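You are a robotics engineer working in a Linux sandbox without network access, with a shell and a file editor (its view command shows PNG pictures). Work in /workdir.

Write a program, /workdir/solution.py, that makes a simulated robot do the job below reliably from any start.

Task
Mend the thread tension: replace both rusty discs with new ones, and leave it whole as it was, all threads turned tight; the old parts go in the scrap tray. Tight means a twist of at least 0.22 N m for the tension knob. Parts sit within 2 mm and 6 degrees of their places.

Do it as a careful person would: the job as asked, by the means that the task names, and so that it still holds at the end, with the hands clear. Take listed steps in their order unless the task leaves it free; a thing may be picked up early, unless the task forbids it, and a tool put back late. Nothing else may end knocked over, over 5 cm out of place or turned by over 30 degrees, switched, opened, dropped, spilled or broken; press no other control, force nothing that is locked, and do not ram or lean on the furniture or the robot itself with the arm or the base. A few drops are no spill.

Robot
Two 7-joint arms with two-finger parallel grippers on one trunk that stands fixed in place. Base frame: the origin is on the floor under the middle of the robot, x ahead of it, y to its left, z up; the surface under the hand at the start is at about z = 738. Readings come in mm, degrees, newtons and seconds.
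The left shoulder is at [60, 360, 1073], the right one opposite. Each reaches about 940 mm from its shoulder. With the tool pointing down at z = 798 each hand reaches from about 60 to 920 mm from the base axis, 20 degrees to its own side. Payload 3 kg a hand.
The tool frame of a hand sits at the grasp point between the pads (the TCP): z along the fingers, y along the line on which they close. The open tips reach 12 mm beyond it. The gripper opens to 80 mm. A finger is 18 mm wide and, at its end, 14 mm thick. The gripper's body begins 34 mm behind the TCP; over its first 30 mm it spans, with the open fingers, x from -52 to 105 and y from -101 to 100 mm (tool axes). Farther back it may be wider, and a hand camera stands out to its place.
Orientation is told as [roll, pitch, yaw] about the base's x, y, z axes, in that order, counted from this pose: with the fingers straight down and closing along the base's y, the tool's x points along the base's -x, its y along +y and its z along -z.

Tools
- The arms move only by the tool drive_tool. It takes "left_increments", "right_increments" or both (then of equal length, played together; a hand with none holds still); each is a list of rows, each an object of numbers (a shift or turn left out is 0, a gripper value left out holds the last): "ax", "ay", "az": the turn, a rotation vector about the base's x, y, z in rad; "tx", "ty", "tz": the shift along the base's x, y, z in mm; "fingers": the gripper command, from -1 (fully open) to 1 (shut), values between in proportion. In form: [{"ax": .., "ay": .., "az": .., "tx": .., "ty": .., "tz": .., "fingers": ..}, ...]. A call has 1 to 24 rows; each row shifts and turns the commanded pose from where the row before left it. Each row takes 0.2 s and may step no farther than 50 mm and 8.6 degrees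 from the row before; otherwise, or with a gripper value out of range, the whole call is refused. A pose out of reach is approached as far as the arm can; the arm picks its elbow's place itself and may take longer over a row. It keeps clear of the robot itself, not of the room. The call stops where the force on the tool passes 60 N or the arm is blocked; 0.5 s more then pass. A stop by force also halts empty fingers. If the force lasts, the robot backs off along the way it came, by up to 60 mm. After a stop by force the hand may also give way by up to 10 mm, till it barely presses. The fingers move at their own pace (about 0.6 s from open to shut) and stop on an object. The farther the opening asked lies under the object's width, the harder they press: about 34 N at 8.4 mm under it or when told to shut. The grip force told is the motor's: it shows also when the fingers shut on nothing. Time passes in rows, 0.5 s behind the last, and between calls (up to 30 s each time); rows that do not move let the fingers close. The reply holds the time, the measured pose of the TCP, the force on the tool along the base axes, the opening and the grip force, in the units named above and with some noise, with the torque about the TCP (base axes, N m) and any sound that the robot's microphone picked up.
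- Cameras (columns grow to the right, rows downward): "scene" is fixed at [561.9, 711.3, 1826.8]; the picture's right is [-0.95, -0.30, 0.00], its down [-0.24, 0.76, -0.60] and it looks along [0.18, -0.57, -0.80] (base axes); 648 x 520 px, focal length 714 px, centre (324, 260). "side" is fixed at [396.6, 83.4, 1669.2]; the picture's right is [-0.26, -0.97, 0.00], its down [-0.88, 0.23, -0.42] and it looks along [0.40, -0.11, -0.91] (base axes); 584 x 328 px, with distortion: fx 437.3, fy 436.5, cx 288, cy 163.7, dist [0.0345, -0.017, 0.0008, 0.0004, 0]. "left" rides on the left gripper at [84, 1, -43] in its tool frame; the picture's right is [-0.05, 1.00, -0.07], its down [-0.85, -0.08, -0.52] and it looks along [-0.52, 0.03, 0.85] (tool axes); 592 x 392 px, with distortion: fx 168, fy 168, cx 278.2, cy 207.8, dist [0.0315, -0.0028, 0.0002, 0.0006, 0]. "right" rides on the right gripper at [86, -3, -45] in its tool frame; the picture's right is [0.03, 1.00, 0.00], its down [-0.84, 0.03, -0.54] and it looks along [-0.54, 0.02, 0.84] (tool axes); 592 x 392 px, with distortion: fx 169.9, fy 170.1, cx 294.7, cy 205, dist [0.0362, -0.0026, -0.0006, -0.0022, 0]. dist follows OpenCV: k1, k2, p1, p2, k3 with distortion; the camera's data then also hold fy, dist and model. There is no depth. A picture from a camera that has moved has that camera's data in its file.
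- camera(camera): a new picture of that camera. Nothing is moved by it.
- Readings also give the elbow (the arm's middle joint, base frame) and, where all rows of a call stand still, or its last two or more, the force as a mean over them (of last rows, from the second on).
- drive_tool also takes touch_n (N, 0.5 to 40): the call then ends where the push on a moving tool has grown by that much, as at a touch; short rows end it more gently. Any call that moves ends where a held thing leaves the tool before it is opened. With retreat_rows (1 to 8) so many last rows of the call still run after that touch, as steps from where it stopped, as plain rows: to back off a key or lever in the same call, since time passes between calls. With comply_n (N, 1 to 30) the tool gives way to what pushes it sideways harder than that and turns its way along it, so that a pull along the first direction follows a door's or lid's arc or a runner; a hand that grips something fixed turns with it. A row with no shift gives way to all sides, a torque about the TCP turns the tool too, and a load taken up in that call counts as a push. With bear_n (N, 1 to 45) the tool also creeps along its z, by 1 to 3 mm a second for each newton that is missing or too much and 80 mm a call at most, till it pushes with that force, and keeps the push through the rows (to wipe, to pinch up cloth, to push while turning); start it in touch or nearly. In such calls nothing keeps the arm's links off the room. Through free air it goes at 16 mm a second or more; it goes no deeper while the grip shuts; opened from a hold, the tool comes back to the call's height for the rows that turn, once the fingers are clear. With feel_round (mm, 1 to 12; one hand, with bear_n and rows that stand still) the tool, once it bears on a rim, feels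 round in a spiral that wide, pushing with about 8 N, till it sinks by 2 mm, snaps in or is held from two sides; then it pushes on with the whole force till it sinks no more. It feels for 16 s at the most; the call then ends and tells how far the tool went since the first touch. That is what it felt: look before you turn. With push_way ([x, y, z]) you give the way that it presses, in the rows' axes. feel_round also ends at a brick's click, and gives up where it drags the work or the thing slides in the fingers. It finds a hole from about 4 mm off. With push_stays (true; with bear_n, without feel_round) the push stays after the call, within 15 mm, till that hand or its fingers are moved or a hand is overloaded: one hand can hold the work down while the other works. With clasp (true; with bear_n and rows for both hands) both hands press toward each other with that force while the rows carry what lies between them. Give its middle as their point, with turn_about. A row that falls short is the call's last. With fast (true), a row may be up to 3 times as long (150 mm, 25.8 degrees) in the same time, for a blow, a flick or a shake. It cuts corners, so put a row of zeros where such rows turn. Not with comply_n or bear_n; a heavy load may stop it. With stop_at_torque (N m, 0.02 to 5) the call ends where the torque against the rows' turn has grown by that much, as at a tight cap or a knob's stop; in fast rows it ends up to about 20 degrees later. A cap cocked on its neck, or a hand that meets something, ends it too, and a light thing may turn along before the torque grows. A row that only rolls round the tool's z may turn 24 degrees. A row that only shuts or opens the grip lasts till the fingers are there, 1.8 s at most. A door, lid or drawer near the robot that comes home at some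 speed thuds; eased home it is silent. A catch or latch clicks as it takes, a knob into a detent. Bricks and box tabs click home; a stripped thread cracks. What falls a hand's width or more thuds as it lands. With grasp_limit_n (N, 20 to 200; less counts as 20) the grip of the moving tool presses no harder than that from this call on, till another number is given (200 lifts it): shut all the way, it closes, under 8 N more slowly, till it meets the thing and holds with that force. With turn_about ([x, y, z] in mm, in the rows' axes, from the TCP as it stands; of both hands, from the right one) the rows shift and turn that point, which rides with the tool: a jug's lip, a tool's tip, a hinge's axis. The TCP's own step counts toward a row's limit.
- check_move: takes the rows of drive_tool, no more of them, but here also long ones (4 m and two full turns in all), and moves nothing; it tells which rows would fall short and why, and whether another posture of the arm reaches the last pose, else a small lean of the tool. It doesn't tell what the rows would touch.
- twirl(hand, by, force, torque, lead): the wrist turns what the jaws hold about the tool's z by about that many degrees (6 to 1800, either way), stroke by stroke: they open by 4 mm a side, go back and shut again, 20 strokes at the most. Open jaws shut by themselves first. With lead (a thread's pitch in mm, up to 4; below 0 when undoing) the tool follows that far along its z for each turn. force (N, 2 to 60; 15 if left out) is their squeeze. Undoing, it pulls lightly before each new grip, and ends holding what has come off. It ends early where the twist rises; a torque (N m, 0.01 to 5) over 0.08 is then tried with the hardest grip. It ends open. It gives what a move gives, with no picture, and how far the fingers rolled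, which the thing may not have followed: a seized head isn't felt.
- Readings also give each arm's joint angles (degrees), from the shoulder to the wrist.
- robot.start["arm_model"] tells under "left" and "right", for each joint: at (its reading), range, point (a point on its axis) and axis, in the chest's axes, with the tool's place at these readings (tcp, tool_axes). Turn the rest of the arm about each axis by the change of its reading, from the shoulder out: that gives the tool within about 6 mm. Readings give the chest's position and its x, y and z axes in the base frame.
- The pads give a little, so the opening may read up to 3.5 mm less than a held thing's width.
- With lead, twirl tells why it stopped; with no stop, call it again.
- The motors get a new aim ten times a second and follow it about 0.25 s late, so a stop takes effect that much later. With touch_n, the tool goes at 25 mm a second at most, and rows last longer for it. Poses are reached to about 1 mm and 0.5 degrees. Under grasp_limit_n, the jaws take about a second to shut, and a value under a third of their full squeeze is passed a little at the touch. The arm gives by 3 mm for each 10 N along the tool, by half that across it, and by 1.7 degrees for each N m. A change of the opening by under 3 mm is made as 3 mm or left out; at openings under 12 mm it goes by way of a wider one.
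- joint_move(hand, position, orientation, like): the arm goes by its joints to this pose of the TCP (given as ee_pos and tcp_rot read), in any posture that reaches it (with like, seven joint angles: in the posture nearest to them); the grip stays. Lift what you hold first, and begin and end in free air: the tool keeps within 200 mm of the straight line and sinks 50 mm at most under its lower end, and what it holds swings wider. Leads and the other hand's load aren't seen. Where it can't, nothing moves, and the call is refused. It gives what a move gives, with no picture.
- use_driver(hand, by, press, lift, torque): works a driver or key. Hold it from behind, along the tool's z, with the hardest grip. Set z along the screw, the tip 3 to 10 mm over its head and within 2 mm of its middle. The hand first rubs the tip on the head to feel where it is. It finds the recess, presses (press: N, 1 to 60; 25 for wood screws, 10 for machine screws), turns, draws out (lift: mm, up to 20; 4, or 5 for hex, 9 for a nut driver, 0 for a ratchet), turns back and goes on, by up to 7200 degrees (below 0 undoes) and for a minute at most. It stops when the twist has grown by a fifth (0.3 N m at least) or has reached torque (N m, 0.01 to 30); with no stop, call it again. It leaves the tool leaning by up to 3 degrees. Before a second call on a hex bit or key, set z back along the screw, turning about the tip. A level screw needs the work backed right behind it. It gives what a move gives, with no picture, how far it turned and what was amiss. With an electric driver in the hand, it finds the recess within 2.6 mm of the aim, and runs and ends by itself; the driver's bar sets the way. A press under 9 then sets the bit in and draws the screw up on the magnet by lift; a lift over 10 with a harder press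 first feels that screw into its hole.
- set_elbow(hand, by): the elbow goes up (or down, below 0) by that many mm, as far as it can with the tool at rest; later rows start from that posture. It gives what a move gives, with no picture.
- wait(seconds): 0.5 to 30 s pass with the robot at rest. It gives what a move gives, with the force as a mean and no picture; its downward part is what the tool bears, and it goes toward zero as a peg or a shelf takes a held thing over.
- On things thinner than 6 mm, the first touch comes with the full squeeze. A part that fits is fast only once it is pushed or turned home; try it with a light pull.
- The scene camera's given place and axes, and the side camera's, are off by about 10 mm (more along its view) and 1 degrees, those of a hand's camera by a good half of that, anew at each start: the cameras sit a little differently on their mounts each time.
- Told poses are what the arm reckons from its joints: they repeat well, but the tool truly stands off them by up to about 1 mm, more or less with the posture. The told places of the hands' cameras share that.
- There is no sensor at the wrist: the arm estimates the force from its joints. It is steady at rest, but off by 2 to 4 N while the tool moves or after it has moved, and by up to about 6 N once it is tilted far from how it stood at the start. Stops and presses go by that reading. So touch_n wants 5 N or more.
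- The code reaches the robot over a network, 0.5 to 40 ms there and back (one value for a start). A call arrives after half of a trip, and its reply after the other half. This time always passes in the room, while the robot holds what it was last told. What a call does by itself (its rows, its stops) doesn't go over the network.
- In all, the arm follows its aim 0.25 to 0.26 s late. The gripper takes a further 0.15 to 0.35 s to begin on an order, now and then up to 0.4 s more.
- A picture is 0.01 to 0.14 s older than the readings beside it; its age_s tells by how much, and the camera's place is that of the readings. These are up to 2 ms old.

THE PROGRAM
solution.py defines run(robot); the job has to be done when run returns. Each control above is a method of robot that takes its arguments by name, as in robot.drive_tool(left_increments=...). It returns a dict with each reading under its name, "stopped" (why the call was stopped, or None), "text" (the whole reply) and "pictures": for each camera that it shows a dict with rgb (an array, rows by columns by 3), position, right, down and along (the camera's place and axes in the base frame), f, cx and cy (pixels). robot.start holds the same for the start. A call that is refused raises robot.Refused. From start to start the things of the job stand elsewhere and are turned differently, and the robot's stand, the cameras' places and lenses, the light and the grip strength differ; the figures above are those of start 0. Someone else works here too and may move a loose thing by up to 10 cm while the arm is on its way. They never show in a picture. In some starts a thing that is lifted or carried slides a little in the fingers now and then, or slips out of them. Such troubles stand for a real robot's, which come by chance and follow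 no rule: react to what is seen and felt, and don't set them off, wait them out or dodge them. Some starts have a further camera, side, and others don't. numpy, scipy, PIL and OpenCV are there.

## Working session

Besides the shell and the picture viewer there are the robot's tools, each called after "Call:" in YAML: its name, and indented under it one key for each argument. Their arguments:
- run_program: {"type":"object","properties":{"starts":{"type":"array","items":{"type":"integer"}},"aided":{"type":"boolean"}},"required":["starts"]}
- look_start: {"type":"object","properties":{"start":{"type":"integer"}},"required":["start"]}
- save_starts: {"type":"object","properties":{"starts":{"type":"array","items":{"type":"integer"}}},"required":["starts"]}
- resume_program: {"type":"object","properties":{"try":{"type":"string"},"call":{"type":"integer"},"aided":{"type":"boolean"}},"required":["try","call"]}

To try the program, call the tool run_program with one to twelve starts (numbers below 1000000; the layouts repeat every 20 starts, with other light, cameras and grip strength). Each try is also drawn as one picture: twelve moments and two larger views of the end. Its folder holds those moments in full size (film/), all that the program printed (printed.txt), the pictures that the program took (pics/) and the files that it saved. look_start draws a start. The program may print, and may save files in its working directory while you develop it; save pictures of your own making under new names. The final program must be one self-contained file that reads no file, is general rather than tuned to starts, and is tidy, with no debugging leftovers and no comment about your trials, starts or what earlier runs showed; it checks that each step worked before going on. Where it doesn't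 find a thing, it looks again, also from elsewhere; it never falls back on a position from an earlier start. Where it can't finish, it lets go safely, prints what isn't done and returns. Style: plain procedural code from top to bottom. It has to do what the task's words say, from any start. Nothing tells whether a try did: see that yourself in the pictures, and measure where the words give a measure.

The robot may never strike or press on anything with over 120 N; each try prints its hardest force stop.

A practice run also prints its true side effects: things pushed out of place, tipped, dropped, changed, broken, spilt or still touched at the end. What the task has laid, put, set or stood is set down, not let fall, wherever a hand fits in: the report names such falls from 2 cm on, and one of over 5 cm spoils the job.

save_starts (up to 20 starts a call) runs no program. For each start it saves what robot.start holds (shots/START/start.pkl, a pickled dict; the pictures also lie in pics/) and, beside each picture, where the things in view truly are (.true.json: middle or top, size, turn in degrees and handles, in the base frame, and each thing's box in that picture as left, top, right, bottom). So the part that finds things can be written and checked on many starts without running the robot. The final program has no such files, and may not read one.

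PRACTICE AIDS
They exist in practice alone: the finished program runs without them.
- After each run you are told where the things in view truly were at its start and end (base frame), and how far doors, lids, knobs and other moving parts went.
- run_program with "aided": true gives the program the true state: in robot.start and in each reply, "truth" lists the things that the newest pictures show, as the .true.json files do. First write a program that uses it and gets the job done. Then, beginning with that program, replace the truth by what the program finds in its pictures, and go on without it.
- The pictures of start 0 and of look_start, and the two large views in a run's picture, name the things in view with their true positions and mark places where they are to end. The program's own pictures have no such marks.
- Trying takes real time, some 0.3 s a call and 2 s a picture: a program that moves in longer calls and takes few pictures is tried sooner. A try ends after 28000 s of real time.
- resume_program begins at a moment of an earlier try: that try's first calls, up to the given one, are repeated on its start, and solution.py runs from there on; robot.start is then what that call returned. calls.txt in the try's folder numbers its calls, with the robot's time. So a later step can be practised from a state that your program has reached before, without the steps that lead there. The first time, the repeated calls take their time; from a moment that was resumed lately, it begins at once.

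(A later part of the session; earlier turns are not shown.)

View /tmp/a.png

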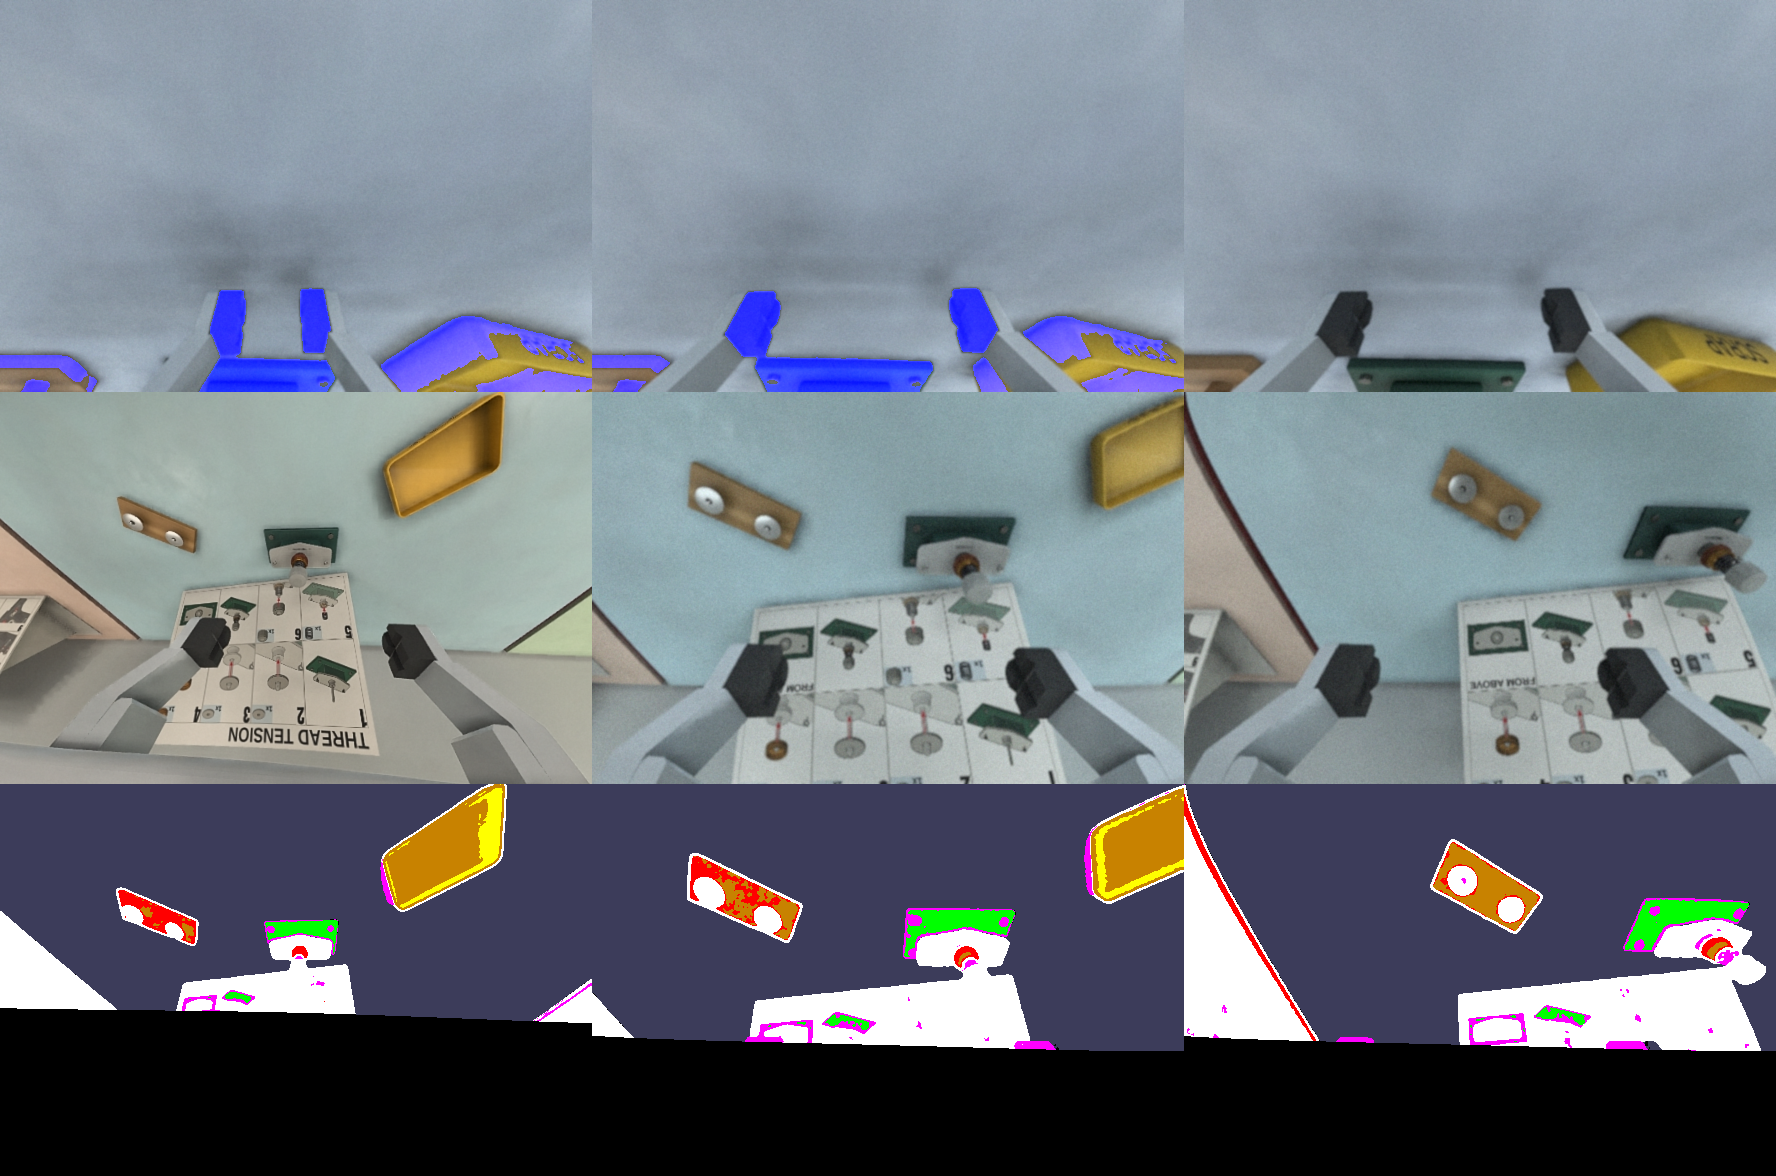

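```bash
cd /workdir && wc -l src/*.py && cat src/a_head.py src/b_motion.py src/c_see.py
```

```text
   34 src/a_head.py
  135 src/b_motion.py
  153 src/c_see.py
   97 src/d_prepare.py
  108 src/e_parts.py
  215 src/f_steps.py
  742 total
"""Mend the thread tension: change both rusty discs for new ones and screw the knob tight.

Lengths are in mm and angles in degrees. A "height" is counted from the table top.
"""
import cv2
import numpy as np
from scipy.ndimage import binary_fill_holes
from scipy.spatial.transform import Rotation

HANDS = ("left", "right")
SIDE = {"left": 1, "right": -1}
TOOL_DOWN = np.diag([-1.0, 1.0, -1.0])
TIP = 12.0          # the finger tips beyond the TCP
PALM = 32.5         # how far the TCP can sink below something that stands under the palm
PAD = (3.8, 3.0, 0.6)  # middle of a dark finger pad in tool axes; y is counted from its face

# Proportions of the tension. They are multiplied by the scale that is measured at the start.
RADIUS = {"knob": 14.3, "cup": 12.5, "spring": 9.5, "disc": 15.0, "rusty": 15.0}
TALL = {"knob": 22.0, "cup": 8.3, "spring": 24.0, "disc": 3.75, "rusty": 3.75}
PEG_SEAT = 19.0
POST_TOP = 56.0
DISCS_TOP = 63.5
STUD_TOP = 101.7
KNOB_TOP = 113.7

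bot = None          # the robot
now = {}            # its latest readings
aim = {}            # for each hand: the commanded pose
eye = {}            # for each hand: the measured place of its camera in tool axes
table = {}          # for each hand: z of the table top as that arm reckons it
stud = {}           # for each hand: xy of the stud as that arm reckons it
job = {}            # what else has been found out about the work


# ---------------------------------------------------------------- moving

def position(hand):
    return np.array(now[hand + "_ee_pos"], float)


def orientation(hand):
    return Rotation.from_euler("xyz", now[hand + "_tcp_rot"], degrees=True).as_matrix() @ TOOL_DOWN


def height_of(hand):
    return position(hand)[2] - table[hand]


def gap(hand):
    return now[hand + "_finger_gap"]


def distance(a, b):
    return float(np.linalg.norm(np.subtract(a[:2], b[:2])))


def attitude(yaw, lean):
    """Tool axes with the fingers leaning forward by lean, then turned about the vertical by yaw."""
    return Rotation.from_euler("yz", [-lean, yaw], degrees=True).as_matrix() @ TOOL_DOWN


def row(shift, twist):
    return dict(zip(("tx", "ty", "tz", "ax", "ay", "az"), np.r_[shift, twist].tolist()))


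def drive(hand, rows, **limits):
    """Play the rows. False if the robot stopped early."""
    for first in range(0, len(rows), 24):
        now.update(bot.drive_tool(**{hand + "_increments": rows[first:first + 24]}, **limits))
        if now["stopped"]:
            return False
    return True


def aim_here(hand):
    """Take the measured pose for the commanded one."""
    _, pitch, yaw = now[hand + "_tcp_rot"]
    aim[hand] = {"point": position(hand), "axes": orientation(hand), "yaw": yaw, "lean": -pitch}


def move(hand, xy=None, height=None, yaw=None, lean=None, step=40, turn=8, opening=None, still=0, **limits):
    """Go straight to a pose; what is left out stays as it is. False if the robot stopped early."""
    old = aim[hand]
    point = old["point"].copy()
    if xy is not None:
        point[:2] = xy[:2]
    if height is not None:
        point[2] = table[hand] + height
    begin = np.array([old["yaw"], old["lean"]])
    end = np.array([begin[0] if yaw is None else yaw, begin[1] if lean is None else lean])
    shift = point - old["point"]
    count = int(np.ceil(max(1, np.linalg.norm(shift) / step, np.linalg.norm(end - begin) / turn)))
    rows, axes = [], old["axes"]
    for angles in np.linspace(begin, end, count + 1)[1:]:
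        rows.append(row(shift / count, Rotation.from_matrix(attitude(*angles) @ axes.T).as_rotvec()))
        axes = attitude(*angles)
    if opening is not None:
        rows[0]["fingers"] = 1 - opening / 40
    aim[hand] = {"point": point, "axes": axes, "yaw": end[0], "lean": end[1]}
    if drive(hand, rows + [{}] * still, **limits):
        return True
    if np.allclose(begin, end):
        aim[hand]["point"] = position(hand)
    else:
        aim_here(hand)
    return False


def settle(hand):
    """In free air, correct the command until the measured pose is the wanted one."""
    for _ in range(3):
        shift = aim[hand]["point"] - position(hand)
        twist = Rotation.from_matrix(aim[hand]["axes"] @ orientation(hand).T).as_rotvec()
        error = max(np.linalg.norm(shift), 2 * np.degrees(np.linalg.norm(twist)))
        if not 1 < error < 20:
            return
        drive(hand, [row((1 - 0.5 / error) * shift, (1 - 0.5 / error) * twist / max(1, error / 16))])


def touch_down(hand, height, force=6):
    """Sink slowly, at most to height. True if something was met on the way."""
    return not move(hand, height=height, step=2, touch_n=force)


def set_fingers(hand, opening):
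    for _ in range(2):
        if drive(hand, [{"fingers": 1 - opening / 40}, {}, {}]):
            break
    return gap(hand)


def clear_height():
    """Height of the TCP at which the hand and its load pass over everything."""
    return KNOB_TOP * job["scale"] + 35


def least_lean(hand, xy, height, yaw=0):
    """The smallest lean of the tool with which the arm gets there; 90 if none will do."""
    to_shoulder = np.array([60 - xy[0], 360 * SIDE[hand] - xy[1], 1073 - table[hand] - height])
    for lean in range(40):
        along = to_shoulder @ attitude(yaw, lean)[:, 2]
        if np.hypot(along + 207, np.sqrt(to_shoulder @ to_shoulder - along ** 2) - 88) < 712:
            return lean
    return 90


def park(hand):
    rest = (420, 450 * SIDE[hand])
    if distance(position(hand), rest) > 10:
        move(hand, height=max(height_of(hand), 200))
        move(hand, rest, 300, 0, 0)


def travel(hand, xy, yaw=0, lean=None, height=0, step=40, opening=None):
    """With the other arm out of the way, rise clear of everything and go over xy."""
    for other in HANDS:
        if other != hand:
            park(other)
    height = max(height, clear_height())
    if lean is None:
        lean = least_lean(hand, xy, TIP)
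    if height_of(hand) < clear_height() - 2 and not move(hand, height=clear_height(), step=step):
        return False
    if not move(hand, xy, height, yaw, lean, step, opening=opening, still=0 if opening is None else 3):
        return False
    settle(hand)
    return True


# ---------------------------------------------------------------- seeing

def to_pixels(view, xy, height):
    """Pixel (column, row) of each of the points at that height, and which of them are in sight."""
    points = np.c_[xy, np.full(len(xy), height)]
    local = (points - view["place"]) @ view["axes"].T
    pixels = cv2.projectPoints(local, np.zeros(3), np.zeros(3), view["lens"], view["dist"])[0][:, 0]
    inside = np.clip(pixels, 0, np.array(view["rays"].shape[1::-1]) - 1)
    in_sight = (inside == pixels).all(1) & (np.hypot(*local[:, :2].T) < 2.2 * local[:, 2])
    return np.rint(inside).astype(int), in_sight


def to_plane(view, pixels, height):
    """xy at which the rays through the pixels (column, row) meet the level plane at that height."""
    rays = view["rays"][pixels[:, 1], pixels[:, 0]]
    return view["place"][:2] + rays[:, :2] * (height - view["place"][2]) / np.minimum(rays[:, 2:], -0.05)


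def grid(centre, half, pitch):
    steps = np.arange(-half, half + 1, pitch)
    return np.stack(np.meshgrid(steps, steps), -1).reshape(-1, 2) + np.asarray(centre[:2], float)


def look(hand):
    """Take a picture with the hand's camera and sort its pixels by material.

    Colours are judged as logarithms against the table's, which cancels light, shade and colour cast.
    """
    picture = bot.camera(camera=hand)["pictures"][hand]
    place = position(hand) + orientation(hand) @ eye[hand] if hand in eye else picture["position"]
    axes = np.array([picture["right"], picture["down"], picture["along"]], float)
    lens = np.array([[picture["f"], 0, picture["cx"]], [0, picture.get("fy", picture["f"]), picture["cy"]], [0, 0, 1]])
    dist = np.array(picture.get("dist", np.zeros(5)), float)
    rows, columns = picture["rgb"].shape[:2]
    pixels = np.stack(np.meshgrid(np.arange(columns), np.arange(rows)), -1).astype(float)
    flat = cv2.undistortPoints(pixels.reshape(-1, 1, 2), lens, dist).reshape(rows, columns, 2)
    rays = np.dstack([flat, np.ones((rows, columns))]) @ axes
    view = {"place": place - np.array([0, 0, table[hand]]), "axes": axes, "lens": lens, "dist": dist, "rays": rays}

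    red, green, blue = np.log(cv2.GaussianBlur(picture["rgb"].astype(np.float32), (0, 0), 1) + 8).transpose(2, 0, 1)
    near, in_sight = to_pixels(view, grid(place, 160, 8), 0)
    u, v = near[in_sight].T
    light, reddish, yellowish = (c - np.median(c[v, u]) for c in ((red + green + blue) / 3, red - green, green - blue))
    warm = reddish + yellowish
    hue = reddish / np.maximum(warm, 0.1)
    in_tool = rays @ orientation(hand)
    before_fingers = in_tool[..., 2] > -0.76 * in_tool[..., 0]
    materials = {
        "bare": (abs(reddish) < 0.08) & (abs(yellowish) < 0.08) & (warm < 0.08) & (light > -0.6),
        "steel": binary_fill_holes((warm > 0.08) & (reddish > 0)) & (warm < 0.45) & (reddish > -0.1),
        "green": (reddish < -0.13) & (light < -0.3),
        "yellow": (yellowish > 0.7) & (yellowish > 2.3 * reddish) & (reddish > 0.1),
        "brown": warm > 0.45,
        "wood": (warm > 0.45) & (hue > 0.28),
        "rust": (warm > 0.45) & (hue > job["rust hue"] - 0.07),
        "dark": (light < -0.55) & (abs(reddish) < 0.13) & (warm < 0.3),
    }
    view.update({name: mask & before_fingers for name, mask in materials.items()}, light=light, hue=hue)
    view["whole"] = cv2.erode(before_fingers.astype(np.uint8), np.ones((7, 7)), borderValue=0) > 0
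    for name in ("tray", "board"):
        footprint = find_box(view, name)
        if footprint is not None:
            job[name] = footprint
    return view


def outlines(view, material, smooth):
    """Convex outlines, as pixels, of the patches that are wholly in sight and over about smooth mm wide."""
    size = 1 + 2 * max(1, int(smooth / 2 * view["lens"][0, 0] / view["place"][2]))
    kernel = cv2.getStructuringElement(cv2.MORPH_ELLIPSE, (size, size))
    mask = cv2.morphologyEx(view[material].astype(np.uint8), cv2.MORPH_OPEN, kernel)
    contours = cv2.findContours(mask, cv2.RETR_EXTERNAL, cv2.CHAIN_APPROX_SIMPLE)[0]
    hulls = [cv2.convexHull(contour)[:, 0] for contour in contours if cv2.contourArea(contour) > 25]
    return [hull for hull in hulls if view["whole"][hull[:, 1], hull[:, 0]].all()]


def share(view, material, xy, height=0):
    """The share of the points that show this material."""
    pixels, in_sight = to_pixels(view, xy, height)
    return float(np.mean(view[material][pixels[:, 1], pixels[:, 0]] & in_sight))


def circle(count):
    angles = np.arange(count) * 2 * np.pi / count
    return np.c_[np.cos(angles), np.sin(angles)]


def find_box(view, name):
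    """Footprint (four corners) of the tension's base, the tray or the peg board; None if it isn't seen."""
    material, height, length, width = {
        "base": ("green", 6, 130, 65), "tray": ("yellow", 16, 130, 103), "board": ("wood", 7, 133, 65)}[name]
    found, least = None, 0.55
    for outline in outlines(view, material, 3):
        box = cv2.minAreaRect(to_plane(view, outline, height).astype(np.float32))
        misfit = abs(np.log(max(box[1]) / length)) + abs(np.log(min(box[1]) / width))
        filled = share(view, material, grid(box[0], 25, 5), height) > 0.15
        if misfit < least and filled and share(view, "bare", box[0] + 0.7 * length * circle(36)) > 0.3:
            found, least = cv2.boxPoints(box), misfit
    return found


def fit_cylinder(view, outline, low, high, side=0):
    """Middle, radius and misfit of an upright cylinder with that outline.

    side 1 trusts only the half of the outline away from the camera, side -1 the half toward it.
    """
    lower, upper = to_plane(view, outline, low), to_plane(view, outline, high)
    away = lower.mean(0) - view["place"][:2]
    normals = circle(36)
    normals = normals[side * normals @ away / np.linalg.norm(away) > -0.25]
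    reach = np.minimum((lower @ normals.T).max(0), (upper @ normals.T).max(0))
    terms = np.c_[normals, np.ones(len(normals))]
    weights = np.ones(len(normals))
    for _ in range(8):
        answer = np.linalg.lstsq(terms * weights[:, None], reach * weights, rcond=None)[0]
        errors = terms @ answer - reach
        weights = 1 / np.hypot(1, errors / 0.4)
    return answer[:2], answer[2], float(np.mean(abs(errors)))


def find_stack(view, near):
    """xy of the stud, from the rusty discs on it; None if they aren't seen."""
    scale = job["scale"]
    for outline in outlines(view, "brown", 3):
        xy, radius, _ = fit_cylinder(view, outline, (POST_TOP + 1) * scale, (DISCS_TOP - 1) * scale, -1)
        if distance(xy, near) < 45 and abs(radius - RADIUS["rusty"] * scale) < 4:
            return xy
    return None


def inside(name, xy):
    """How deep the point lies in the footprint of the base, the tray or the board; below 0 outside."""
    return cv2.pointPolygonTest(job[name], (float(xy[0]), float(xy[1])), True)


def find_parts(view, kind):
    """All loose parts of that kind in the picture."""
    scale = job["scale"]
    material, smooth, size, low, high, side = {
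        "knob": ("steel", 12, 12.7, 0, 20, 1), "disc": ("steel", 12, 14.6, 2.5, 3, 0),
        "cup": ("brown", 3, 11.5, 1, 8, -1), "rusty": ("rust", 3, 14.8, 1, 6, 0),
        "spring": ("dark", 3, 9.0, 1, 23, 0)}[kind]
    parts = []
    for outline in outlines(view, material, smooth):
        middle = to_plane(view, outline, PEG_SEAT * scale).mean(0)
        seat = PEG_SEAT * scale if kind == "disc" and inside("board", middle) > 5 else 0
        xy, radius, misfit = fit_cylinder(view, outline, seat + low * scale, seat + high * scale, side)
        misfit += abs(radius - size * scale) / 2
        if misfit < (5 if kind == "rusty" else 2):
            parts.append({"xy": xy, "seat": seat, "misfit": misfit, "radius": radius})
    return parts
```

```bash
cd /workdir && cat src/d_prepare.py src/e_parts.py
```

```text
# ---------------------------------------------------------------- getting to know the table

def survey():
    """Find the tension's base, the tray and the peg board from high above. Returns the last picture."""
    for hand, xy in (("left", (520, 40)), ("right", (520, -80)), ("right", (540, -280)), ("left", (540, 280))):
        travel(hand, xy, height=290)
        view = look(hand)
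        footprint = find_box(view, "base")
        if footprint is not None:
            job["base"] = footprint
        if all(name in job for name in ("base", "tray", "board")):
            return view
    raise RuntimeError("the tension, the scrap tray or the peg board was not found")


def free_spot(view, near, room):
    """The place closest to near with that much bare table all round, on this side of the tension."""
    points = grid(near, 300, 5)
    pixels, in_sight = to_pixels(view, points, 0)
    bare = cv2.medianBlur(view["bare"].astype(np.uint8), 7)[pixels[:, 1], pixels[:, 0]] & in_sight
    clearance = 5 * cv2.distanceTransform(bare.reshape(121, 121), cv2.DIST_L2, 5).ravel()
    shortfall = np.maximum(room - clearance, 0) + np.maximum(points[:, 0] - job["base"].mean(0)[0] + 150, 0)
    return points[np.argmin(np.linalg.norm(points - near, axis=1) + 100 * shortfall)]


def pad_rays(hand):
    """For both finger pads: the pad's place and the camera's ray to it, in tool axes. Empty if they aren't seen."""
    view = look(hand)
    dark = cv2.morphologyEx((view["light"] < -0.5).astype(np.uint8), cv2.MORPH_OPEN, np.ones((7, 7)))
    _, _, stats, middles = cv2.connectedComponentsWithStats(dark)
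    areas = stats[:, cv2.CC_STAT_AREA] / view["lens"][0, 0] ** 2
    rays = []
    for middle in middles[(areas > 0.012) & (areas < 0.13)]:
        flat = cv2.undistortPoints(middle.reshape(1, 1, 2), view["lens"], view["dist"])[0, 0]
        ray = np.r_[flat, 1] @ view["axes"] @ orientation(hand)
        if 0.25 < -ray[2] / ray[0] < 0.9:
            rays.append(ray / -ray[0])
    rays = sorted(rays, key=lambda ray: -ray[2])[:2]
    if len(rays) < 2 or abs(rays[0][2] - rays[1][2]) > 0.04:
        return []
    rays.sort(key=lambda ray: ray[1])
    return [(np.array([PAD[0], side * (gap(hand) / 2 + PAD[1]), PAD[2]]), ray / np.linalg.norm(ray))
            for side, ray in zip((-1, 1), rays)]


def calibrate(hand):
    """Feel the height of the table, and work out where the camera sits from how it sees the pads."""
    for y in (150, 40, 260):
        travel(hand, free_spot(job["overview"], (420, y * SIDE[hand]), 130), opening=24)
        move(hand, height=45)
        if not touch_down(hand, -20):
            continue
        table[hand] = position(hand)[2] - TIP
        move(hand, height=30)
        sightings = []
        for opening in (24, 76):
            set_fingers(hand, opening)
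            sightings += pad_rays(hand)
        if len(sightings) == 4:
            across = [np.eye(3) - np.outer(ray, ray) for _, ray in sightings]
            eye[hand] = np.linalg.solve(sum(across), sum(a @ pad for a, (pad, _) in zip(across, sightings)))
            return
    raise RuntimeError("the %s hand could not be calibrated" % hand)


def nearest_hand(xy):
    return "left" if xy[1] > 0 else "right"


def probe(hand):
    """Height of the topmost part on the stud, felt with the finger tips on either side of the stud."""
    travel(hand, stud[hand], lean=30, opening=13)
    move(hand, height=(POST_TOP - 8) * job["scale"] + TIP, step=3, touch_n=6)
    top = height_of(hand) - 15
    move(hand, height=clear_height(), step=20)
    return top


def find_tension():
    """Find the stud and the size of the tension. Returns the hand that is to work on it."""
    middle = job["base"].mean(0)
    hand = nearest_hand(middle)
    for shift in ((0, 0), (-30, 40), (-30, -40)):
        travel(hand, middle + shift, opening=70)
        view = look(hand)
        xy = find_stack(view, middle)
        if xy is not None:
            stud[hand] = xy
            job["knob top"] = probe(hand)
            job["scale"] = job["knob top"] / KNOB_TOP
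            xy = find_stack(view, middle)
        if xy is not None:
            stud.update(left=xy, right=xy)
            return hand
    raise RuntimeError("the rusty discs were not seen")


# ---------------------------------------------------------------- handling loose parts

def holding(hand, kind):
    """Whether the fingers stand as far apart as that part is wide."""
    return abs(gap(hand) + 1.3 - 2 * RADIUS[kind] * job["scale"]) < 3


def carry(hand, kind, xy, yaw=0, lean=None):
    """Bring the held part over xy. False if it slipped out on the way."""
    arrived = travel(hand, xy, yaw, lean, step=20)
    job["last place"][kind] = position(hand)[:2]
    return arrived and holding(hand, kind)


def let_go(hand):
    set_fingers(hand, min(max(gap(hand), 20) + 12, 46))
    move(hand, height=clear_height(), step=20)


def lift_off(hand, height):
    """Draw the gripped part straight up. False, with the hand open and clear, if it stayed behind."""
    if gap(hand) > 12 and move(hand, height=height, step=5, touch_n=20) and gap(hand) > 12:
        return True
    let_go(hand)
    return False


def set_down(hand):
    """Lower the held part until it stands, and leave it there."""
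    move(hand, height=55, step=20)
    touch_down(hand, 0)
    let_go(hand)


def set_aside(hand, kind):
    """Put the held part on bare table before the tension."""
    spot = free_spot(job["overview"], stud[hand] + (-190, {"knob": 80, "spring": -80}.get(kind, 0)), 60)
    if carry(hand, kind, spot) and carry(hand, kind, free_spot(look(hand), spot, 55)):
        set_down(hand)
    elif kind == "cup" and holding(hand, "spring"):
        set_aside(hand, "spring")


def search(kind):
    """Look for a loose part, first where it was last, then all over the table. None if it isn't seen."""
    last = job["last place"].get(kind, stud["left"] - (120, 0))
    x, y = job["base"].mean(0)
    for xy, height in ((last - (40, 0), 0), ((x - 150, y), 240), ((x - 120, 260), 200), ((380, 200), 240),
                       ((x - 120, -260), 200), ((380, -200), 240)):
        hand = min(HANDS, key=lambda h: (least_lean(h, xy, TIP), distance(position(h), xy)))
        travel(hand, xy, height=height, opening=60)
        parts = find_parts(look(hand), kind)
        if parts:
            return min(parts, key=lambda part: part["misfit"] + distance(part["xy"], last) / 200)
    return None


def pick_up(hand, kind, part, lean):
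    """Grip the part by its rim. Returns the way from the TCP to the middle of its foot; None if it was missed."""
    travel(hand, part["xy"], lean=lean, opening=2 * RADIUS[kind] * job["scale"] + 14)
    move(hand, height=part["seat"] + 70 + 2 * lean, still=1)
    parts = [seen for seen in find_parts(look(hand), kind) if distance(seen["xy"], part["xy"]) < 20]
    if not parts:
        return None
    foot = np.r_[parts[0]["xy"], parts[0]["seat"]]
    job["last place"][kind] = foot[:2]
    grip = foot + (0, 0, 2) - 8 * aim[hand]["axes"][:, 2]
    move(hand, grip, foot[2] + 52)
    settle(hand)
    if foot[2] > 0:
        if not move(hand, height=grip[2], step=5, touch_n=8):
            return None
    else:
        if not move(hand, height=TIP + 8, step=5, touch_n=8) or not touch_down(hand, 0):
            return None
        move(hand, height=height_of(hand) + (4 if kind == "knob" else 0.7))
    set_fingers(hand, 0)
    if not holding(hand, kind):
        let_go(hand)
        return None
    hold = np.array([foot[0] - position(hand)[0], 0, foot[2] - height_of(hand)])
    return hold if lift_off(hand, height_of(hand) + 20) else None


def fetch(kind, goal, height, hands=HANDS):
    """Find the part, pick it up and hold it over goal. Returns the hand, and the way from its TCP to the part."""
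    for _ in range(8):
        part = search(kind)
        if part is None:
            raise RuntimeError("the %s was not found" % kind)
        limit = 24 if part["seat"] else 13
        able = [h for h in HANDS if least_lean(h, part["xy"], part["seat"] + TIP) <= limit]
        if not able:
            raise RuntimeError("the %s lies out of reach" % kind)
        leans = {h: max(least_lean(h, part["xy"], part["seat"] + TIP), least_lean(h, goal, height)) for h in able}
        hand = min(able, key=lambda h: (h not in hands, leans[h], h != nearest_hand(goal)))
        direct = hand in hands and leans[hand] <= limit
        lean = leans[hand] if direct else least_lean(hand, part["xy"], part["seat"] + TIP)
        hold = pick_up(hand, kind, part, lean)
        if hold is not None and not direct:
            set_aside(hand, kind)
        elif hold is not None and carry(hand, kind, goal, lean=lean):
            return hand, hold
        elif kind == "cup" and holding(hand, "spring"):
            set_aside(hand, "spring")
    raise RuntimeError("the %s could not be picked up" % kind)
```

```bash
cd /workdir && cat src/f_steps.py; echo ------; cat dev_log.py; echo ------; cat dev_drop.py; echo -----; cat ed.py off.py t5.py data.py
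```

```text
# ---------------------------------------------------------------- taking apart

def unscrew(hand, top):
    """Turn the knob off in half turns, and end holding it."""
    travel(hand, stud[hand], lean=0, opening=48)
    move(hand, yaw=-90, turn=20)
    settle(hand)
    height = top - 8 * job["scale"]
    move(hand, height=height, step=5, touch_n=10)
    for stroke in range(30):
        width = set_fingers(hand, 0)
        if not holding(hand, "knob"):
            return
        before = position(hand)
        height += 0.5
        move(hand, height=height, yaw=90, turn=20, still=2)
        after = position(hand)
        if stroke < 5:
            stud.update(dict.fromkeys(HANDS, (before + after)[:2] / 2))
        else:
            move(hand, height=height + 5, step=1.5, still=2)
            if position(hand)[2] - after[2] > 3:
                return
        move(hand, stud[hand], height)
        set_fingers(hand, width + 14)
        move(hand, yaw=-90, turn=20)
        settle(hand)
    raise RuntimeError("the knob does not come off")


def grip_cup(hand):
    """Grip the cup just above the discs; the spring stands in it."""
    travel(hand, stud[hand], lean=0, opening=40)
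    if move(hand, height=DISCS_TOP * job["scale"] + 1.3 + TIP, step=5, touch_n=8):
        settle(hand)
    set_fingers(hand, 0)


def grip_discs(hand, top):
    """Grip the old discs together. The hand leans, so that its palm passes beside the stud."""
    grip = np.r_[stud[hand], (POST_TOP * job["scale"] + top) / 2] - 7 * attitude(0, 30)[:, 2]
    travel(hand, grip, lean=30, opening=2 * RADIUS["rusty"] * job["scale"] + 11)
    move(hand, height=grip[2], step=5, touch_n=8)
    set_fingers(hand, 0)


def tray_pose(hand):
    """Where, and with what yaw, this hand lays something into the tray."""
    middle = job["tray"].mean(0)
    outward = (middle - (60, 360 * SIDE[hand])) / distance(middle, (60, 360 * SIDE[hand]))
    if least_lean(hand, middle, 18) <= 20:
        return middle, 0
    return middle - 12 * outward, float(np.clip(np.degrees(np.arcsin(outward[1])), -25, 25))


def lay_in_tray(hand, lean):
    """Lay the held old disc or discs into the tray, or on the table if this arm doesn't reach the tray."""
    for _ in range(3):
        xy, yaw = tray_pose(hand)
        if least_lean(hand, xy, 18, yaw) > 20:
            break
        if not carry(hand, "rusty", xy, yaw, max(lean, least_lean(hand, xy, 18, yaw))):
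            return
        look(hand)
        if inside("tray", xy) > 28:
            set_down(hand)
            return
    set_aside(hand, "rusty")


def take_apart(hand):
    """Take the topmost part off the stud, again and again, until the stud is bare. Returns the post's height."""
    scale, top = job["scale"], job["knob top"]
    for _ in range(14):
        if top > STUD_TOP * scale:
            unscrew(hand, top)
            if lift_off(hand, clear_height()):
                set_aside(hand, "knob")
        elif top > (DISCS_TOP + 4) * scale:
            grip_cup(hand)
            if lift_off(hand, clear_height()):
                set_aside(hand, "spring" if holding(hand, "spring") else "cup")
        else:
            travel(hand, stud[hand], opening=60)
            if find_stack(look(hand), stud[hand]) is None:
                return top
            grip_discs(hand, top)
            if lift_off(hand, clear_height()):
                lay_in_tray(hand, 20)
        top = probe(hand)
    raise RuntimeError("the stud could not be cleared")


# ---------------------------------------------------------------- putting together

def on_stud(hand):
    """Whether the stud stands in the held part, which then can be shifted neither forward nor back."""
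    xy, height = position(hand)[:2], height_of(hand) + 0.5
    ends = []
    for shift in (2.5, -2.5):
        move(hand, xy + (shift, 0), height, step=2.5)
        ends.append(position(hand)[0])
    move(hand, (np.mean(ends), xy[1]))
    return ends[0] - ends[1] < 3.2


def thread_on(hand, hold):
    """Lower the held part onto the tip of the stud and feel for its hole. True once the stud is in it."""
    contact = STUD_TOP * job["scale"] - hold[2]
    move(hand, stud[hand] - hold[:2], contact + 10, step=20)
    settle(hand)
    touch_down(hand, contact - 6)
    if on_stud(hand):
        return True
    drive(hand, [{}] * 3, bear_n=8, feel_round=5, push_way=[0, 0, -1])
    aim_here(hand)
    return on_stud(hand)


def fit(kind, seat, hands=HANDS):
    hand, hold = fetch(kind, stud["left"], seat + TIP, hands)
    if not thread_on(hand, hold):
        raise RuntimeError("no hole")
    lowest = max(seat - hold[2] - 3, STUD_TOP * job["scale"] - PALM + 0.5)
    move(hand, height=lowest, step=3, touch_n=8)
    let_go(hand)
    return hand


def turn_a_little(hand):
    """Turn on by four degrees and tell the torque at rest."""
    move(hand, yaw=aim[hand]["yaw"] - 4, still=2)
    return now[hand + "_torque"][2]


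def tighten(hand):
    """Grip the knob and turn it in small steps, never back. True if it was felt to be tight."""
    idle = np.mean([turn_a_little(hand) for _ in range(4)])
    set_fingers(hand, 0)
    twists = [turn_a_little(hand) - idle]
    while len(twists) < 20:
        twists.append(turn_a_little(hand) - idle)
        if min(twists[-2:]) > 0.3 and np.mean(twists[-2:]) > 0.45:
            return True
    return np.mean(twists[-10:]) > 0.28  # the fingers have been slipping round it


def screw_on(hand):
    """Run the knob down in half turns until it resists, then tighten it. True if it ended tight."""
    height = (KNOB_TOP - 8) * job["scale"]
    travel(hand, stud[hand], lean=0, opening=46)
    move(hand, height=height, step=5, touch_n=10)
    resists = tight = False
    for _ in range(26):
        move(hand, stud[hand], height, lean=0)
        move(hand, yaw=90, turn=20)
        settle(hand)
        if resists:
            resists, tight = False, tighten(hand)
        else:
            set_fingers(hand, 0)
            move(hand, height=height - 1.5)
            free = move(hand, height=height - 2, yaw=-90, turn=10, stop_at_torque=0.45)
            resists = not free or now[hand + "_torque"][2] > 0.28
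        if tight or not holding(hand, "knob"):
            break
        set_fingers(hand, gap(hand) + 12)
    let_go(hand)
    return tight


def put_together(hand, post):
    """Put on whatever the height of the stack says comes next, until the knob sits on the stud."""
    top = post
    for _ in range(12):
        stack = (top - post) / job["scale"]
        if stack < 1.5 * TALL["disc"]:
            job["last place"]["disc"] = job["board"].mean(0)
            fit("disc", top)
        elif stack < 2 * TALL["disc"] + TALL["cup"] / 2:
            fit("cup", top, [hand])
        elif stack < TALL["spring"]:
            fit("spring", top - TALL["cup"] / 2, [hand])
        elif top < STUD_TOP * job["scale"]:
            fit("knob", STUD_TOP * job["scale"] - 5, [hand])
        else:
            return
        top = probe(hand)
    raise RuntimeError("the parts are not all back on the stud")


def mend():
    job["overview"] = survey()
    for hand in HANDS:
        calibrate(hand)
    hand = find_tension()
    put_together(hand, take_apart(hand))
    if not screw_on(hand) or probe(hand) > job["knob top"] + 1.5:
        raise RuntimeError("the knob is not tight")


def run(robot):
    global bot
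    bot = robot
    now.update(robot.start)
    job.update({"scale": 1.07, "rust hue": 0.55, "last place": {}})
    for hand in HANDS:
        table[hand] = 738.0
        aim_here(hand)
    try:
        mend()
    except RuntimeError as trouble:
        print("Not done:", trouble)
    for hand in HANDS:
        park(hand)
------


# ===================== development only
import pickle as _pk, sys as _sys, traceback as _tb, types as _ty
_LOG=[]; _TR=open('trace.txt','w'); _truth=[]
np.set_printoptions(precision=1,suppress=True,linewidth=250,legacy='1.25')
def _t(*a): print(now.get('time'),*a,file=_TR,flush=True)
def _who():
    f=_sys._getframe(2); o=[]
    while f:
        n=f.f_code.co_name
        if n in globals() and n not in('drive','move','run','mend','look') and n[0]!='_': o.append(n)
        f=f.f_back
    return '<'.join(o[:3])
def _short(x):
    if isinstance(x,dict): return '{view}' if 'rays' in x else '{'+' '.join(f'{k}:{_short(v)}' for k,v in x.items() if k!='outline')+'}'
    if isinstance(x,(list,tuple)): return '('+', '.join(map(_short,x))+')'
    if isinstance(x,float): return '%.2f'%x
    return str(x).replace('\n','')
def _wrap(n):
    f=globals()[n]
    def _g(*a,**k):
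        r=f(*a,**k); _t('*',n,_short(a),'->',_short(r)); return r
    globals()[n]=_g
for _n in 'probe find_stack find_parts search pick_up fetch on_stud thread_on set_aside screw_on lift_off calibrate free_spot unscrew'.split():
    if _n in globals(): _wrap(_n)
_run=run
def _hook(kw): pass
def run(robot):
    def _drive(**kw):
        _hook(kw)
        r=robot.drive_tool(**kw); h='left' if 'left_increments' in kw else 'right'
        ex=[l[:110] for l in r['text'].split('\n') if not l.startswith(('left_','right_','time','chest','taken','stops so')) and 'joints allow' not in l and 'as much as was asked' not in l and not l.startswith('stopped')]+(['STOP',r['stopped'][:70]] if r['stopped'] else [])
        p=np.array(r[h+'_ee_pos']); print(r['time'],' ',h[0],_who(),len(kw[h+'_increments']),p-[0,0,table[h]],'e',p-aim[h]['point'],r[h+'_tcp_rot'],'F',r[h+'_force'],'Tz',r[h+'_torque'][2],'g',r[h+'_finger_gap'],*ex,file=_TR,flush=True)
        return r
    def _cam(camera):
        r=robot.camera(camera=camera); _truth[:]=r.get('truth',[])
        _LOG.append(dict(tag=_who(),h=camera,pic=r['pictures'][camera],truth=r.get('truth',[]),now={k:v for k,v in now.items() if k.startswith(('left','right','time'))},eye=dict(eye),table=dict(table),stud=dict(stud),job=_pk.loads(_pk.dumps({k:v for k,v in job.items() if k!='overview'}))))
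        _t('# pic',len(_LOG)-1,camera,_who(),*[f"{t['name'][-6:].replace(' ','_')}{[int(v) for v in t['centre']]}{t['tilt'] or ''}".replace(' ','') for t in _truth if 'centre' in t and t['name']!='leaflet'])
        return r
    try: _run(_ty.SimpleNamespace(start=robot.start,drive_tool=_drive,camera=_cam,wait=robot.wait,Refused=robot.Refused,joint_move=robot.joint_move,check_move=robot.check_move))
    except Exception: print(_tb.format_exc()[-700:])
    finally: _pk.dump(_LOG,open('log.pkl','wb')); _t('* end',_short({k:v for k,v in job.items() if k in('scale','knob top')}),_short(eye),_short(table),_short(stud))
------
_rng=np.random.default_rng(); _todo=_DROPS[:]; _armed=[]
_carry=carry
def carry(hand,kind,xy,*a,**k):
    if kind in _todo and distance(position(hand),xy)>100 and _rng.random()<_CHANCE: _todo.remove(kind); _armed.append(kind)
    return _carry(hand,kind,xy,*a,**k)
_drive0=drive
def drive(hand,rows,**lim):
    if _armed and sum(np.hypot(r.get('tx',0),r.get('ty',0)) for r in rows)>90:
        k=int(_rng.integers(0,max(1,len(rows)-2))); _t('* DROP',_armed.pop(),k,len(rows))
        rows=([dict(r) for r in rows]+[{} for _ in range(5)])[:min(24,k+5)]; rows[k]['fingers']=1-(gap(hand)+8)/40
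        _drive0(hand,rows); _drive0(hand,[{'fingers':1},{}]); return False
    return _drive0(hand,rows,**lim)
-----
import re,glob
def setfn(name,code):
    """replace (or delete) a top-level function in src/"""
    for f in sorted(glob.glob('/workdir/src/*.py')):
        s=open(f).read(); m=re.search(r'^def %s\(.*?(?=^def |^# -|\Z)'%name,s,re.S|re.M)
        if m:
            open(f,'w').write(s[:m.start()]+(code.strip('\n')+'\n\n\n' if code.strip() else '')+s[m.end():]); return
    raise SystemExit('no function '+name)
def sub(a,b):
    n=0
    for f in sorted(glob.glob('/workdir/src/*.py')):
        s=open(f).read(); n+=s.count(a); open(f,'w').write(s.replace(a,b))
    if n!=1: print('!! sub count',n,a[:60])
# offline harness: run the program's perception on logged pictures
from data import *
import types,sys
G={}
def load():
    exec(''.join(open(f).read() for f in sorted(glob.glob('src/*.py'))),G); return types.SimpleNamespace(**G)
P=load()
def T(e,n): return [t for t in e['truth'] if t['name']==n and 'centre' in t]
def view(e):
    G['bot']=types.SimpleNamespace(camera=lambda camera:{'pictures':{camera:e['pic']}}); P.now.update(e['now']); return P.look(e['h'])
COL=dict(bare=(60,60,90),steel=(255,255,255),green=(0,255,0),brown=(200,130,0),yellow=(255,255,0),rust=(255,0,0),dark=(255,0,255))
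def paint(v):
    im=np.zeros(v['bare'].shape+(3,),np.uint8)
    for k,c in COL.items(): im[v[k]]=c
    return im
np.set_printoptions(precision=1,suppress=True,linewidth=200)
from off import *
def restore(e):
    for k in('eye','table','stud','job'): G[k].clear(); G[k].update(e[k])
    return view(e)
if __name__=='__main__':
  n,L=next(logs('runs/013_start4')); ims=[]
  for e in [e for e in L if 'search' in e['tag'] or 'pick_up' in e['tag']][:5]:
    v=restore(e); print(P.find_parts(v,'rusty'),[P.fit_cylinder(v,o,1,6) for o in P.outlines(v,'rust',3)]); ims+=[e['pic']['rgb'],paint(v)]
  tile(ims[:2]+ims[-2:],2)
import pickle,glob,numpy as np,cv2
def logs(pat='runs/01[12]_*'):
    for d in sorted(glob.glob(pat)):
        yield d.split('/')[-1],pickle.load(open(d+'/log.pkl','rb'))
def tile(ims,cols,out='/tmp/a.png'):
    h=max(i.shape[0] for i in ims);w=max(i.shape[1] for i in ims)
    W=np.zeros((h*((len(ims)+cols-1)//cols),w*cols,3),np.uint8)
    for i,im in enumerate(ims):
        if im.ndim==2: im=np.dstack([im]*3)
        W[i//cols*h:i//cols*h+im.shape[0],i%cols*w:i%cols*w+im.shape[1]]=np.clip(im,0,255)
    cv2.imwrite(out,W[...,::-1])
def lab(im,t):
    im=np.ascontiguousarray(np.clip(im,0,255).astype(np.uint8)); cv2.putText(im,t,(2,12),0,.4,(255,255,0)); return im
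```

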